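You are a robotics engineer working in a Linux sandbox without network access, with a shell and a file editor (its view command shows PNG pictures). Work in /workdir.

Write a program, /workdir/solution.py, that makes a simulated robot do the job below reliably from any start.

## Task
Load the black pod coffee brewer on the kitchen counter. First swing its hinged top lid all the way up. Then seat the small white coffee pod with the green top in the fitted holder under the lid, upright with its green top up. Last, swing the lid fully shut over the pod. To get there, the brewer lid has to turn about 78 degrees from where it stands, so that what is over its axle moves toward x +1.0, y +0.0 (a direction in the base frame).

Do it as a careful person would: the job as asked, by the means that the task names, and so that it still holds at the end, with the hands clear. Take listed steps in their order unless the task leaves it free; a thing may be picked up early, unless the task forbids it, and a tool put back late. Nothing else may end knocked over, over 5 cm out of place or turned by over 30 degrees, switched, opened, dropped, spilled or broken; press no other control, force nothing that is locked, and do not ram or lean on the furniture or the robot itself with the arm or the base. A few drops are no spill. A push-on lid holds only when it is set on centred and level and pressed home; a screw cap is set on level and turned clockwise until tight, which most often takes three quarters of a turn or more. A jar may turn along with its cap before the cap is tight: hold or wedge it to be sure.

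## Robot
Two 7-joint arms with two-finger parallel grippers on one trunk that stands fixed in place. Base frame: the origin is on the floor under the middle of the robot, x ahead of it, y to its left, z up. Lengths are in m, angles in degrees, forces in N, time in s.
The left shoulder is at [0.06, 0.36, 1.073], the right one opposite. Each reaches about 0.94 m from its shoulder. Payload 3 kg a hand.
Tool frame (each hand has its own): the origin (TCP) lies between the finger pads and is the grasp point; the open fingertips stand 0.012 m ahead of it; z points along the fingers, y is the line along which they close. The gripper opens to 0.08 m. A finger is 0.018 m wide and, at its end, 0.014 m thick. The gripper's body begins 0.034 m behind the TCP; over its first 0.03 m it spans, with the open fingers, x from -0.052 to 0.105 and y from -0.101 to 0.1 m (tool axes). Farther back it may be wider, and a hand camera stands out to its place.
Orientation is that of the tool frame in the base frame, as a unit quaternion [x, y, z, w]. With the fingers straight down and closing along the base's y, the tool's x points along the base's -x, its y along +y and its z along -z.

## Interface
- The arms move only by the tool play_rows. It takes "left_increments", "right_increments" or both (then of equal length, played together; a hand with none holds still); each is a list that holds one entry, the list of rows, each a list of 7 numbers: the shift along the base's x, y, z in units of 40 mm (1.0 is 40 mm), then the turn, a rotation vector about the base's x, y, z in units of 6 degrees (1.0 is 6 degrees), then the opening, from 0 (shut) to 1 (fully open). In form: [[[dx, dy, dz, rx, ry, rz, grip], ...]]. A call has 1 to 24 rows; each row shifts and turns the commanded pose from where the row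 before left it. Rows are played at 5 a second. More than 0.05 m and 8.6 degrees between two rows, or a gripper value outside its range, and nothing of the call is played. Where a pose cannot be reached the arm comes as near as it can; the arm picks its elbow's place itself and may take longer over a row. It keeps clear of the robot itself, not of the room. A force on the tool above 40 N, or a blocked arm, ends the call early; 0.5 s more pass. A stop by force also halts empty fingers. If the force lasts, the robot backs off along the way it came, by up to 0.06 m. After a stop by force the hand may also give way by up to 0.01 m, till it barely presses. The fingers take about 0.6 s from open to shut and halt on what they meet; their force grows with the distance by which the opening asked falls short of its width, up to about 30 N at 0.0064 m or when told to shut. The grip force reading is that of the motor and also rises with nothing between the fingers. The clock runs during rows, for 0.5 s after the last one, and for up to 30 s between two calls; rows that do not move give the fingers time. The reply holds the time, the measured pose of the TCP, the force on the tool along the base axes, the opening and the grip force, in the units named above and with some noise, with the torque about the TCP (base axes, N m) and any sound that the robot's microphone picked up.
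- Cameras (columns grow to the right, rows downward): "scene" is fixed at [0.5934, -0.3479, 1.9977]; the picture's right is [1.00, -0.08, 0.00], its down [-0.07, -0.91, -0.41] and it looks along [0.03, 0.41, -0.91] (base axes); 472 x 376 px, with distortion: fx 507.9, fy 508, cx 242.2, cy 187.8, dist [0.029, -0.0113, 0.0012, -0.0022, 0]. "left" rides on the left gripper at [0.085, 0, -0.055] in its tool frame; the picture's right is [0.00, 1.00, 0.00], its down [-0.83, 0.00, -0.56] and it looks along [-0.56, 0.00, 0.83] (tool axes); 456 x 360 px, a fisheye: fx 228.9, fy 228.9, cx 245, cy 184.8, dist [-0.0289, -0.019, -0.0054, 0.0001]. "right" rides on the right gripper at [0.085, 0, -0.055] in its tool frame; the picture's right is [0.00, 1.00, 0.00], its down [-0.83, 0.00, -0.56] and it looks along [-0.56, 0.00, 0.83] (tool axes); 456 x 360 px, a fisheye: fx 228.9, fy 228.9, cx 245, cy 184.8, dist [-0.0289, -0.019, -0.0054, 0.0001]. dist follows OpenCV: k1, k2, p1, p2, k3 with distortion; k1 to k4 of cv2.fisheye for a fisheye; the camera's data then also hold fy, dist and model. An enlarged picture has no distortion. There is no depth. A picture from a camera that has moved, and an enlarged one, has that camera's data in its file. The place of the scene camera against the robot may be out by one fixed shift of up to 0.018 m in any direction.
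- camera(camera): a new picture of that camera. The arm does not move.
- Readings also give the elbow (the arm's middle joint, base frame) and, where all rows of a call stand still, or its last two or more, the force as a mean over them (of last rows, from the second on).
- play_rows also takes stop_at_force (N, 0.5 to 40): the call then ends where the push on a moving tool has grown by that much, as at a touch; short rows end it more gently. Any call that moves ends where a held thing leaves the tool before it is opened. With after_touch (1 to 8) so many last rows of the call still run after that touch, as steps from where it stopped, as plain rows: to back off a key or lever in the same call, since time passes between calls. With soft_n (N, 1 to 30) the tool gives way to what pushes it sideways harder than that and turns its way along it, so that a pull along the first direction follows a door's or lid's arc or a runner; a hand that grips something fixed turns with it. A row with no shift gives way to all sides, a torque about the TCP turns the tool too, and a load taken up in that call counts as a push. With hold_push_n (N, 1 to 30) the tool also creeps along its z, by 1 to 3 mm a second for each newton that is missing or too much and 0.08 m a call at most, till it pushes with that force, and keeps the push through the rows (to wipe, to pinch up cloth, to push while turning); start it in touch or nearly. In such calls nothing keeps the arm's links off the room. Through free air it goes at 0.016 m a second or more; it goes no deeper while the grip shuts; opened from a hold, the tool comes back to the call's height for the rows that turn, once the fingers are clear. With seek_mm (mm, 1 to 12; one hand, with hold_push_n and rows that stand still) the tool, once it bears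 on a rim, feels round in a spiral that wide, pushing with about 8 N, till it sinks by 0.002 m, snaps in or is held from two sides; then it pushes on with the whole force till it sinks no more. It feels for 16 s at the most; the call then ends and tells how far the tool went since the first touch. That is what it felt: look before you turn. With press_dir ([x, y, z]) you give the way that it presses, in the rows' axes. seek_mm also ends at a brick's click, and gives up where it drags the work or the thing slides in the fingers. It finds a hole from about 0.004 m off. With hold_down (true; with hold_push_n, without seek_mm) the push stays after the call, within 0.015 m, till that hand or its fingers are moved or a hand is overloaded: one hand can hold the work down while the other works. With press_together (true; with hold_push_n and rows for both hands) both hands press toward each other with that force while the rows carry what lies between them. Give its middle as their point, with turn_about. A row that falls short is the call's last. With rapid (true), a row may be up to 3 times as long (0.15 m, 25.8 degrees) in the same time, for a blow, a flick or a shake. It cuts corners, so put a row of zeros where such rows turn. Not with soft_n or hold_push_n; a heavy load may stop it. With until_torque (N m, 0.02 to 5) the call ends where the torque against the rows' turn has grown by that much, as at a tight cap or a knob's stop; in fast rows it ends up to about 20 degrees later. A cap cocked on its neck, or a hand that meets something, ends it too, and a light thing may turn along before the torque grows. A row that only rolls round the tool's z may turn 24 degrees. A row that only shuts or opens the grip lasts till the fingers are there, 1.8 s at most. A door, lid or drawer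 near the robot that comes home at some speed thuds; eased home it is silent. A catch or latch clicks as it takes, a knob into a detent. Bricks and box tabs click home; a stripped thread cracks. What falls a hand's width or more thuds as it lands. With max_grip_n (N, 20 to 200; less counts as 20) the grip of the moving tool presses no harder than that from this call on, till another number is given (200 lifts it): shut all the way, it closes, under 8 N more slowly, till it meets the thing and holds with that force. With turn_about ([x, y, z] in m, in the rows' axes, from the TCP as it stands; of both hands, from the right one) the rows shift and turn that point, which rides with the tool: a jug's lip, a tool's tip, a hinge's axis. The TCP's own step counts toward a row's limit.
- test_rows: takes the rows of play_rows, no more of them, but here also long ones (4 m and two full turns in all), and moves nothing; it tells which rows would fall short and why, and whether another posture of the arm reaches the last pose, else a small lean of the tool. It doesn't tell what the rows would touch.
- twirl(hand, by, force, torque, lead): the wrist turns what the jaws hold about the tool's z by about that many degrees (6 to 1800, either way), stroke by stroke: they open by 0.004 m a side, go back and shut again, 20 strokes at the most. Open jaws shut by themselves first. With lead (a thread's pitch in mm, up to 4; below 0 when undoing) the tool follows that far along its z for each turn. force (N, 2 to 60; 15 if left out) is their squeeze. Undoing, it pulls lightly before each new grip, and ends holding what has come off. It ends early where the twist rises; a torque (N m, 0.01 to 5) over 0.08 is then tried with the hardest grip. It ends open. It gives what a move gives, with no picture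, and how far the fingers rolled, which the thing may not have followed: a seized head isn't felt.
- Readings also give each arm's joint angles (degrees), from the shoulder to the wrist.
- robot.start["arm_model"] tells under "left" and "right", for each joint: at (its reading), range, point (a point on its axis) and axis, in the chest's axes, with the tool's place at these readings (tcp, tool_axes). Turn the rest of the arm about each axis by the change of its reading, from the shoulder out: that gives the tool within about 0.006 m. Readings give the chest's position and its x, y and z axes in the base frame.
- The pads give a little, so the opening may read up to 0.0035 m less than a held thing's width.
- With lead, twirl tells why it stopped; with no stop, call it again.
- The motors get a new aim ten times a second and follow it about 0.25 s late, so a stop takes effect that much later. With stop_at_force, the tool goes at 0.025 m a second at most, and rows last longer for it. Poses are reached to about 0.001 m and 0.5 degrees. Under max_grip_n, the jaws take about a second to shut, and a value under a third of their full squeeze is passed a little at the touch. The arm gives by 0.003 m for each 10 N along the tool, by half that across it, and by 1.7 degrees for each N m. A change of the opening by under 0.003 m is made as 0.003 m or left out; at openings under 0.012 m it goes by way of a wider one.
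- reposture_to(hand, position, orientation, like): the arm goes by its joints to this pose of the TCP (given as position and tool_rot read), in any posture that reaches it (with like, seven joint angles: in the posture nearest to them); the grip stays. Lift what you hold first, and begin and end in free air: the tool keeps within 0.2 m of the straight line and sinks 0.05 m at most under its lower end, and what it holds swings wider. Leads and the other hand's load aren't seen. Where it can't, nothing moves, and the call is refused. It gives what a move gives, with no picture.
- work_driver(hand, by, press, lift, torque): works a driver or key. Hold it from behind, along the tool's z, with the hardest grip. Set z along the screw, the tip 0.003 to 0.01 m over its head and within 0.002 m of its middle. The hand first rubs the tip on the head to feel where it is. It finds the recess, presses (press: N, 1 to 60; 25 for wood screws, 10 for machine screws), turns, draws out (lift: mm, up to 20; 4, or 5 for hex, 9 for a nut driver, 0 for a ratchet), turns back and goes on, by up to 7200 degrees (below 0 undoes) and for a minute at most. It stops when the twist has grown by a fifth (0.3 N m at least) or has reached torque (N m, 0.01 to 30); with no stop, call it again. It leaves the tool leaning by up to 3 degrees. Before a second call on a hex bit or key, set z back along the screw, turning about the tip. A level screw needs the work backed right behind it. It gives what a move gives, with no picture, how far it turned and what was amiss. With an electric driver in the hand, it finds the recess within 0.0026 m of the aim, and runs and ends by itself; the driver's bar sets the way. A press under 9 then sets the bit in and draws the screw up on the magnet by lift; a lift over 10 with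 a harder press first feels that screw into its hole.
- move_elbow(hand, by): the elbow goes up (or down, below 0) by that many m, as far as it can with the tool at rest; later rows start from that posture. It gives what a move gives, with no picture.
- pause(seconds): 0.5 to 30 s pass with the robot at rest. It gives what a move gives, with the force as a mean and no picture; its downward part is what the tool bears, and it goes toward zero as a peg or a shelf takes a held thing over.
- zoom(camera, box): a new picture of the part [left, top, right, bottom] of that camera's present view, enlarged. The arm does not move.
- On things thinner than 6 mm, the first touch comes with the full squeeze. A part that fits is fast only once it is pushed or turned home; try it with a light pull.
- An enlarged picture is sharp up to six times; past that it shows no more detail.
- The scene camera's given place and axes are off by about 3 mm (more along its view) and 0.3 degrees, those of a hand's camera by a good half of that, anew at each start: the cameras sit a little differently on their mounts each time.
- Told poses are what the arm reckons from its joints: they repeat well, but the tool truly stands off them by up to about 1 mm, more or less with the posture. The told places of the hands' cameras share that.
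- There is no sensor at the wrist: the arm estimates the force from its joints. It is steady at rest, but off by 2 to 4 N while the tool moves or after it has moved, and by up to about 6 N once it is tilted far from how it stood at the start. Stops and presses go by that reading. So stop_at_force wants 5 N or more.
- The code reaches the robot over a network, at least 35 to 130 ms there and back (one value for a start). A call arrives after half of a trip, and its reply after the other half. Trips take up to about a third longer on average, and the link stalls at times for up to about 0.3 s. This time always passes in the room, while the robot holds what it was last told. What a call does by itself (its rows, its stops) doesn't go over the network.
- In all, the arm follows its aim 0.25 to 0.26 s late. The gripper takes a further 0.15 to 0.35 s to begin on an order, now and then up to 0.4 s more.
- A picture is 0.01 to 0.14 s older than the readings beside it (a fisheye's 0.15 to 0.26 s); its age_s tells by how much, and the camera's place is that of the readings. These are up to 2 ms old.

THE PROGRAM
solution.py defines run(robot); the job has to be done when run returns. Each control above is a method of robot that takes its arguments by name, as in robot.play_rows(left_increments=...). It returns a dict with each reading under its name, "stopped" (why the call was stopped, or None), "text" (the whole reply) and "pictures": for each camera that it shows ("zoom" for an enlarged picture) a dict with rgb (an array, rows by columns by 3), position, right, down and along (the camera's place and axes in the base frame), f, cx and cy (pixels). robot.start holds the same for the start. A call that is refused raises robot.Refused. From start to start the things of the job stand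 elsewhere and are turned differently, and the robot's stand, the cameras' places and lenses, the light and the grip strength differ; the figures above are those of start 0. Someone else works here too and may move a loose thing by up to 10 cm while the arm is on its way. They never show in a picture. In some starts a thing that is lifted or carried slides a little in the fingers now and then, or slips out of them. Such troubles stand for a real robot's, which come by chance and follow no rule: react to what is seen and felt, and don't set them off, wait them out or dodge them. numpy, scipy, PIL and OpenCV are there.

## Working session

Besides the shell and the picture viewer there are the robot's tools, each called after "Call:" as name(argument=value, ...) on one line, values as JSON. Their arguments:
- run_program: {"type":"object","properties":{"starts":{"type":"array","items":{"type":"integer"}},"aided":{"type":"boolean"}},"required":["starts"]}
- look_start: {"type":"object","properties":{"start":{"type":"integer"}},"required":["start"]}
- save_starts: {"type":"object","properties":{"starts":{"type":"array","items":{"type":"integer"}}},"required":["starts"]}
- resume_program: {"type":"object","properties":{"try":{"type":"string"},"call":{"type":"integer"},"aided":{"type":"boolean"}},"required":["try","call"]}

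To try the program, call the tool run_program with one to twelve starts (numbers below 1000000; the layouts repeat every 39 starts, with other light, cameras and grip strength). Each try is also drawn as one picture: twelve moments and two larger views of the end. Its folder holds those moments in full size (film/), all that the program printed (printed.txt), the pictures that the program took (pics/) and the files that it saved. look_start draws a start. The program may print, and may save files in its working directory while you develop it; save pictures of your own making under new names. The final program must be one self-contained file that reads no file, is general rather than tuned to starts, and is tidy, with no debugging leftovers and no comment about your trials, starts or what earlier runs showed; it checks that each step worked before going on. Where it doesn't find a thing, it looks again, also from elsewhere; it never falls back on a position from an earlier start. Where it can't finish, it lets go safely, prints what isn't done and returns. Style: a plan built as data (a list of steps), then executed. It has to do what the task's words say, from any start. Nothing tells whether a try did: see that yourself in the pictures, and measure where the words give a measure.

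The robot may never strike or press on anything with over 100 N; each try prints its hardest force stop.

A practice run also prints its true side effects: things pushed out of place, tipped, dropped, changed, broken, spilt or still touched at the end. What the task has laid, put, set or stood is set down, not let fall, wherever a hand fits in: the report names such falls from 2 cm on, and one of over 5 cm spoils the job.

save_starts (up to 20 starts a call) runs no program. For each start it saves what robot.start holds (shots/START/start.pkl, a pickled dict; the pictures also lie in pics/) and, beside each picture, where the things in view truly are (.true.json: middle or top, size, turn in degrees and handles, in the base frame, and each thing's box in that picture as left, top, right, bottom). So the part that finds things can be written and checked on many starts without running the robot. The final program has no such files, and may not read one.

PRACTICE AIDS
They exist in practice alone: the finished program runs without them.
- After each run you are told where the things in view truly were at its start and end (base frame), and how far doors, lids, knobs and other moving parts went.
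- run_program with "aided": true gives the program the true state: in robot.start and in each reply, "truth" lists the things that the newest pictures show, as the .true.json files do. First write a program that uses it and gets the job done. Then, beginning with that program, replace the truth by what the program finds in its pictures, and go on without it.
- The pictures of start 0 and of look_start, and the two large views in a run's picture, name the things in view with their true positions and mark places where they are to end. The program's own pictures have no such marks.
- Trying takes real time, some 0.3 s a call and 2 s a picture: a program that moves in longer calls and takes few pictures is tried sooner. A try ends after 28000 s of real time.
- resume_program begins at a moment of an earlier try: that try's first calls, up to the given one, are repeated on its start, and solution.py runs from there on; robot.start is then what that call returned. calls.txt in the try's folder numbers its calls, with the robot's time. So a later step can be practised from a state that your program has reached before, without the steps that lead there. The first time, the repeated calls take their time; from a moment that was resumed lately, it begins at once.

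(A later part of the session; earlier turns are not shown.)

```bash
cd /workdir && cat runs/030_start103/printed.txt; ls runs/030_start103/pics | tr '\n' ' '; echo; sed -n '38,62p;88,135p' runs/030_start103/calls.txt | tr '\n' ';'; echo; cat dev/spy.py; cat dev/main.py; cat dev/log.sh
```

```text
seat the pod upright in the holder: the pod is not in the hand
seat the pod upright in the holder: the pod is not in the hand
Done: the pod is seated and the lid is shut.
000_left.json 000_left.png 000_right.json 000_right.png 000_scene.json 000_scene.png 003_zoom.json 003_zoom.png 004_zoom.json 004_zoom.png 005_left.json 005_left.png 006_right.json 006_right.png 010_zoom.json 010_zoom.png 014_zoom.json 014_zoom.png 015_right.json 015_right.png 033_right.json 033_right.png 037_left.json 037_left.png 038_right.json 038_right.png 039_zoom.json 039_zoom.png 042_left.json 042_left.png 046_left.json 046_left.png 052_zoom.json 052_zoom.png 068_zoom.json 068_zoom.png 069_zoom.json 069_zoom.png 072_left.json 072_left.png 073_right.json 073_right.png 074_zoom.json 074_zoom.png 078_left.json 078_left.png 082_left.json 082_left.png 114_zoom.json 114_zoom.png 137_left.json 137_left.png 138_right.json 138_right.png 139_zoom.json 139_zoom.png 145_zoom.json 145_zoom.png 155_zoom.json 155_zoom.png 156_zoom.json 156_zoom.png 169_zoom.json 169_zoom.png 170_zoom.json 170_zoom.png 173_right.json 173_right.png 186_right.json 186_right.png 
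38 55.0 s camera;39 60.1 s test_rows;40 60.5 s test_rows;41 60.8 s test_rows;42 63.9 s play_rows;43 64.0 s zoom;44 65.5 s play_rows;45 68.5 s play_rows;46 72.2 s play_rows;47 73.4 s play_rows;48 74.7 s play_rows;49 76.3 s play_rows;50 78.9 s play_rows;51 79.4 s test_rows;52 83.0 s play_rows;53 83.4 s test_rows;54 86.5 s play_rows;55 86.7 s zoom;56 86.8 s zoom;57 87.3 s test_rows;58 90.3 s play_rows;59 90.4 s camera;60 90.6 s camera;61 90.8 s zoom;62 92.1 s test_rows;88 109.3 s test_rows;89 109.4 s test_rows;90 109.7 s test_rows;91 110.1 s test_rows;92 113.9 s play_rows;93 114.5 s test_rows;94 120.1 s play_rows;95 122.7 s play_rows;96 122.8 s zoom;97 124.3 s play_rows;98 127.4 s play_rows;99 130.5 s play_rows;100 131.7 s play_rows;101 133.2 s play_rows;102 133.5 s test_rows;103 134.9 s play_rows;104 136.2 s play_rows;105 140.6 s play_rows;106 141.6 s play_rows;107 142.8 s play_rows;108 144.3 s play_rows;109 145.9 s play_rows;110 146.4 s test_rows;111 151.8 s play_rows;112 155.3 s play_rows;113 162.7 s reposture_to;114 162.9 s camera;115 163.0 s camera;116 163.2 s zoom;117 169.5 s test_rows;118 169.9 s test_rows;119 170.4 s test_rows;120 175.0 s play_rows;121 175.2 s zoom;122 176.7 s play_rows;123 179.7 s play_rows;124 183.1 s play_rows;125 184.3 s play_rows;126 185.6 s play_rows;127 186.0 s test_rows;128 190.0 s play_rows;129 191.2 s play_rows;130 191.4 s zoom;131 191.5 s zoom;132 193.0 s play_rows;133 196.7 s play_rows;134 197.9 s play_rows;135 199.2 s play_rows;


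# ======== development harness
import pickle as _pk, time as _time
class Spy:
    def __init__(s, robot):
        s._r = robot; s.start = robot.start; s.Refused = robot.Refused; s.n = 0; s.truth = {}; s.log = open('log.txt', 'w'); s.tag = ''; s.last = robot.start
        s._note(robot.start)
    def _note(s, r):
        T = r.get('truth') or []
        if isinstance(T, dict): T = T.get('things', [])
        for t in T:
            k = {'brewer lid': 'lid', 'decaf coffee pod': 'pod'}.get(t['name'])
            if k: s.truth[k] = t
    def say(s, *a):
        print(*a, file=s.log); s.log.flush()
    def brief(s):
        l, p = s.truth.get('lid'), s.truth.get('pod')
        return f"lid {l and (l['now'], l['pivot'])} pod {p and (p['centre'], p['tilt'], p['yaw'])}"
    def __getattr__(s, name):
        f = getattr(s._r, name)
        def call(**kw):
            r = f(**kw); s._note(r); s.n += 1
            if name in ('camera', 'zoom'):
                p = dict(list(r['pictures'].values())[0]); p['truth'] = dict(s.truth); p['readings'] = {k: v for k, v in s.last.items() if k.startswith(('left_', 'right_'))}
                fn = f"p{s.n:03d}_{kw['camera']}_{name}{'_' + s.tag if s.tag else ''}.pkl"; _pk.dump(p, open(fn, 'wb')); s.say(s.n, fn, kw.get('box', ''))
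            elif name == 'test_rows':
                s.say(s.n, 'test', list(kw)[0][:5], 'OK' if 'every row is in reach' in r else r['text'][:300].replace('\n', ' | '))
            else:
                s.last = r; h = kw.get('hand') or ('left' if 'left_increments' in kw else 'right'); rows = kw.get(h + '_increments', [[]])[0]
                s.say(s.n, 't', r['clock'], h, len(rows), {k: v for k, v in kw.items() if 'incr' not in k and k not in ('position', 'orientation', 'like')}, r[h + '_position'], 'F', r[h + '_wrist_force'], 'op', r[h + '_opening'], 'q', np.round(r[h + '_joint angles']).astype(int).tolist(),
                      (r['stopped'] or '')[:60], [l for l in r['text'].split('\n') if 'heard' in l], s.brief())
            return r
        return call
_run = run
def run(robot):
    R = Spy(robot)
    def err(p):
        t = R.truth.get('pod')
        return f"pitch {p.pitch:.0f} h {p.heading:.0f} at {np.round(p.centre, 3)}" + (f" err {np.round((p.centre - t['centre']) * 1000, 1)} tilt {t['tilt']} yaw {t['yaw']}" if t else '')
    def wrap(cls, name, fmt, loud=False):
        f = getattr(cls, name)
        def g(*a, **k):
            old = R.tag; R.tag = name if name in ('held_pod', 'examine', 'face_handle', 'pod_is_seated') else old
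            try: r = f(*a, **k)
            finally: R.tag = old
            m = f'# {name}: {fmt(r, *a)}'; R.say(m)
            if loud: print(m)
            return r
        setattr(cls, name, g)
    wrap(Job, 'examine', lambda r, *a: f'{a[1].name} {r[0]:.2f} {err(r[1])}')
    wrap(Job, 'held_pod', lambda r, *a: err(r))
    wrap(Job, 'face_handle', lambda r, j: f'{r:.1f} {R.brief()} lamp {j.brewer.lamp.round(4)} head {j.brewer.heading:.1f}')
    wrap(Job, 'follow_brewer', lambda r, j, h: j.brewer.at([0, 0, 0]).round(4))
    wrap(Job, 'plan_transfer', lambda t, *a: f"{t.price:.1f} {t.hand.name[0]} {'SEAT' if t.seats else 'spot'} pick t{np.hypot(*t.pick[3:5]):.0f} h{heading_of(t.pick[3:5]):.0f} tw{t.pick[5]:.0f} place t{t.hold.tilt} h{heading_of(t.place[3:5]):.0f} tw{t.place[5]:.0f} pitch{t.hold.pitch}", True)
    wrap(Job, 'put_in_holder', lambda r, *a: R.brief())
    try: before(R)
    except NameError: pass
    _run(R)
#!/bin/sh
# condensed log
grep -v '\.pkl' "$1/log.txt" | grep -v 'test .* OK' | sed -E "s/ q \[[^]]*\]//; s/'max_grip_n': 20/g/; s/'stop_at_force'/F/; s/stopped in row ([0-9]+) \([a-z]+ hand\): /STOP\1 /; s/the force on the tool chan.{0,12}/force/; s/\[\] //; s/, / /g; s/right/r/; s/left/l/"
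```

View /workdir/runs/030_start96/film.png

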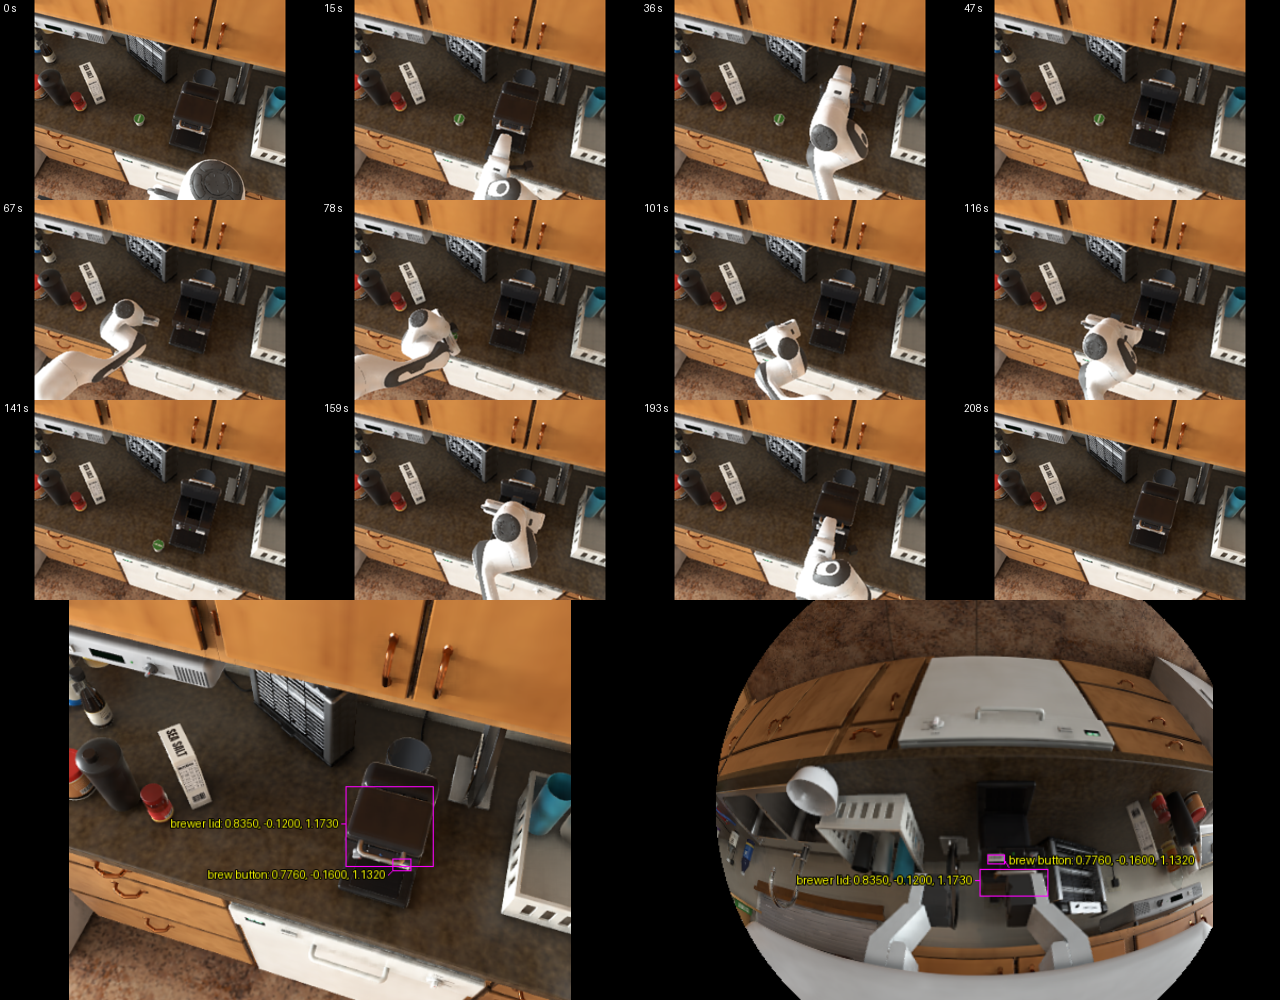

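```bash
cd /workdir && cp solution.py /tmp/solution_030.py && cp -r src /tmp/src_v6 && cmp solution.py runs/030_start103/solution.py && cat > solution.py <<'E'
def run(robot):
    print(robot.start["text"][:900])
    print(robot.start.get("truth") and [ (t["name"], t.get("centre"), t.get("tilt")) for t in robot.start["truth"] if "pod" in t["name"]])
E
```

```text
(no output)
```

Call:
resume_program(try="030_start103", call=133, aided=true)

```text
start 103: the program ran to its end; ended at 197 s after 0 calls; force stops 0; side effects: none; picture: runs/031_start103/film.png
truly, at the start (base frame, m): brewer lid middle [0.785, -0.17, 1.173], turned to -0.0 degrees (shut 0.0, open 80.0); decaf coffee pod middle [0.762, 0.281, 0.932], turned -149.0 degrees
truly, at the end (base frame, m): brewer lid middle [0.836, -0.17, 1.231], turned to 80.0 degrees (shut 0.0, open 80.0); decaf coffee pod middle [0.78, -0.169, 1.132], turned 176.0 degrees; brew button middle [0.726, -0.21, 1.132], slid to -0.0 (shut 0.0, open 0.003); cup size dial middle [0.722, -0.128, 1.132], turned to 60.0 degrees (shut 0.0, open 120.0); pod coffee brewer middle [0.875, -0.17, 1.04], turned -90.0 degrees; brewer water tank middle [0.975, -0.17, 1.028], turned 180.0 degrees; plate middle [1.109, -0.225, 1.337], turned -90.0 degrees; pizza pan middle [1.104, -0.335, 1.078], turned 180.0 degrees; bug lamp switch middle [1.068, 0.097, 1.182], turned to -0.0 degrees (shut 0.0, open 40.0); dishwasher start button middle [0.626, -0.005, 0.812], slid to -0.0 (shut 0.0, open 0.003); pan stand middle [1.1, -0.335, 0.977], turned 180.0 degrees
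truly, parts that move: brewer lid turns from 0 (shut) to 80 (open) degrees: -0 at the start, -0 to 80 on the way, 80 at the end; brew button slides from 0 (shut) to 3 (open) mm: -0 at the start, -0 to -0 on the way, -0 at the end; cup size dial turns from 0 (shut) to 120 (open) degrees: 60 at the start, 60 to 60 on the way, 60 at the end; dishwasher start button slides from 0 (shut) to 3 (open) mm: -0 at the start, -0 to -0 on the way, -0 at the end; dishwasher dial turns from 0 (shut) to 120 (open) degrees: 0 at the start, 0 to 0 on the way, 0 at the end; radio tuning knob turns from 0 (shut) to 240 (open) degrees: 40 at the start, 40 to 40 on the way, 40 at the end; radio power button slides from 0 (shut) to 3 (open) mm: -0 at the start, -0 to -0 on the way, -0 at the end; towel chest top drawer slides from 0 (shut) to 370 (open) mm: 0 at the start, 0 to 0 on the way, 0 at the end
clock: 196.7
left_position: [0.3806, 0.2996, 1.3303]
left_tool_rot: [-0.001, 0.985, 0.0, 0.173]
left_wrist_force: [0.4, -1.0, 1.6]
left_moment: [-0.07, 0.06, 0.05]
left_opening: 0.024
left_grip_force: 0.1
left_joint angles: [60.4, -56.7, -21.4, 126.2, -31.9, 92.7, 40.1]
left_elbow: [-0.0231, 0.5681, 1.3109]
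right_position: [0.781, -0.1702, 1.1753]
right_tool_rot: [-0.007, 0.94, 0.007, 0.341]
right_wrist_force: [1.4, 1.5, 0.5]
right_moment: [0.0, 0.17, -0.23]
right_opening: 0.0177
right_grip_force: 0.0
right_joint angles: [42.0, 17.1, -29.4, 98.1, -2.9, 28.1, 17.9]
right_elbow: [0.207, -0.282, 1.3539]
right joints allow a turn about the tool's z of: [130.0, -240.0]
chest position: [0.0001, -0.0002, 1.0731]
chest axes: [[1.0, 0.0, -0.0001], [0.0, 1.0, 0.0], [0.0001, 0.0, 1.0]]
stopped in row 16 (right hand): the held thing left the tool; the commanded pose is now the measured one
[('decaf coffee pod', [0.78, -0.169, 1.132], 0), ('pod coffee brewer', [0.875, -0.17, 1.04], 0)]
```

Call:
resume_program(try="030_start96", call=97, aided=true)

```text
start 96: the program ran to its end; ended at 163 s after 0 calls; force stops 0; side effects: none; picture: runs/032_start96/film.png
truly, at the start (base frame, m): brewer lid middle [0.835, -0.12, 1.173], turned to -0.0 degrees (shut 0.0, open 80.0); decaf coffee pod middle [0.841, 0.12, 0.932], turned -178.0 degrees; brew button middle [0.776, -0.16, 1.132], slid to -0.0 (shut 0.0, open 0.003); cup size dial middle [0.772, -0.078, 1.132], turned to 60.0 degrees (shut 0.0, open 120.0)
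truly, at the end (base frame, m): brewer lid middle [0.886, -0.12, 1.231], turned to 79.9 degrees (shut 0.0, open 80.0); decaf coffee pod middle [0.83, -0.122, 1.132], turned 87.0 degrees; brew button middle [0.776, -0.16, 1.132], slid to -0.0 (shut 0.0, open 0.003); cup size dial middle [0.773, -0.078, 1.132], turned to 60.0 degrees (shut 0.0, open 120.0); pod coffee brewer middle [0.925, -0.12, 1.04], turned -90.0 degrees; brewer water tank middle [1.025, -0.12, 1.028], turned 180.0 degrees; plate middle [1.159, -0.175, 1.337], turned -90.0 degrees; pizza pan middle [1.155, -0.285, 1.078], turned -180.0 degrees; bug lamp switch middle [1.118, 0.147, 1.182], turned to -0.0 degrees (shut 0.0, open 40.0)
truly, parts that move: brewer lid turns from 0 (shut) to 80 (open) degrees: -0 at the start, -0 to 80 on the way, 79.9 at the end; brew button slides from 0 (shut) to 3 (open) mm: -0 at the start, -0 to -0 on the way, -0 at the end; cup size dial turns from 0 (shut) to 120 (open) degrees: 60 at the start, 60 to 60 on the way, 60 at the end; dishwasher start button slides from 0 (shut) to 3 (open) mm: -0 at the start, -0 to -0 on the way, -0 at the end; dishwasher dial turns from 0 (shut) to 120 (open) degrees: 0 at the start, 0 to 0 on the way, 0 at the end; bug lamp tray slides from 0 (shut) to 60 (open) mm: 0 at the start, 0 to 0 on the way, 0 at the end; radio tuning knob turns from 0 (shut) to 240 (open) degrees: 40 at the start, 40 to 40 on the way, 40 at the end; dishwasher door turns from 0 (shut) to 90 (open) degrees: 0 at the start, 0 to 0 on the way, 0 at the end
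clock: 162.6
left_position: [0.3794, 0.3002, 1.3289]
left_tool_rot: [-0.001, 0.985, 0.001, 0.175]
left_wrist_force: [0.3, 0.9, 0.8]
left_moment: [-0.02, 0.09, -0.05]
left_opening: 0.0515
left_grip_force: 0.1
left_joint angles: [2.3, -50.4, 5.7, 129.0, 2.0, 81.2, 6.9]
left_elbow: [-0.1308, 0.359, 1.3378]
right_position: [0.8304, -0.1203, 1.2243]
right_tool_rot: [0.002, 0.94, -0.001, 0.342]
right_wrist_force: [-3.0, 0.7, -1.0]
right_moment: [-0.16, -0.4, 0.22]
right_opening: 0.0163
right_grip_force: 0.1
right_joint angles: [19.5, 27.4, -0.7, 72.1, -17.6, 43.5, 28.1]
right_elbow: [0.2669, -0.288, 1.3158]
right joints allow a turn about the tool's z of: [100.0, -250.0]
chest position: [-0.0001, 0.0, 1.073]
chest axes: [[1.0, 0.0001, 0.0], [-0.0001, 1.0, 0.0001], [0.0, -0.0001, 1.0]]
stopped in row 3 (right hand): the held thing left the tool; the commanded pose is now the measured one
[('decaf coffee pod', [0.83, -0.122, 1.132], 0), ('pod coffee brewer', [0.925, -0.12, 1.04], 0)]
```

```bash
cd /workdir && cp /tmp/solution_030.py solution.py && cmp solution.py runs/030_start103/solution.py && echo restored
```

```text
restored
```

```bash
cd /workdir && cmp solution.py runs/030_start111/solution.py && echo "same as the tested version" && wc -l solution.py && python -c "import solution; print([s.name for s in solution.PLAN])"; grep -n -i -E "truth|pickle|spy|open\(|imwrite|\.save" solution.py; tail -qn1 runs/030_start*/printed.txt | sort | uniq -c
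```

```text
same as the tested version
1253 solution.py
['find the brewer', 'swing the lid all the way up', 'seat the pod upright in the holder', 'swing the lid fully shut', 'take the hands clear']
     12 Done: the pod is seated and the lid is shut.
```

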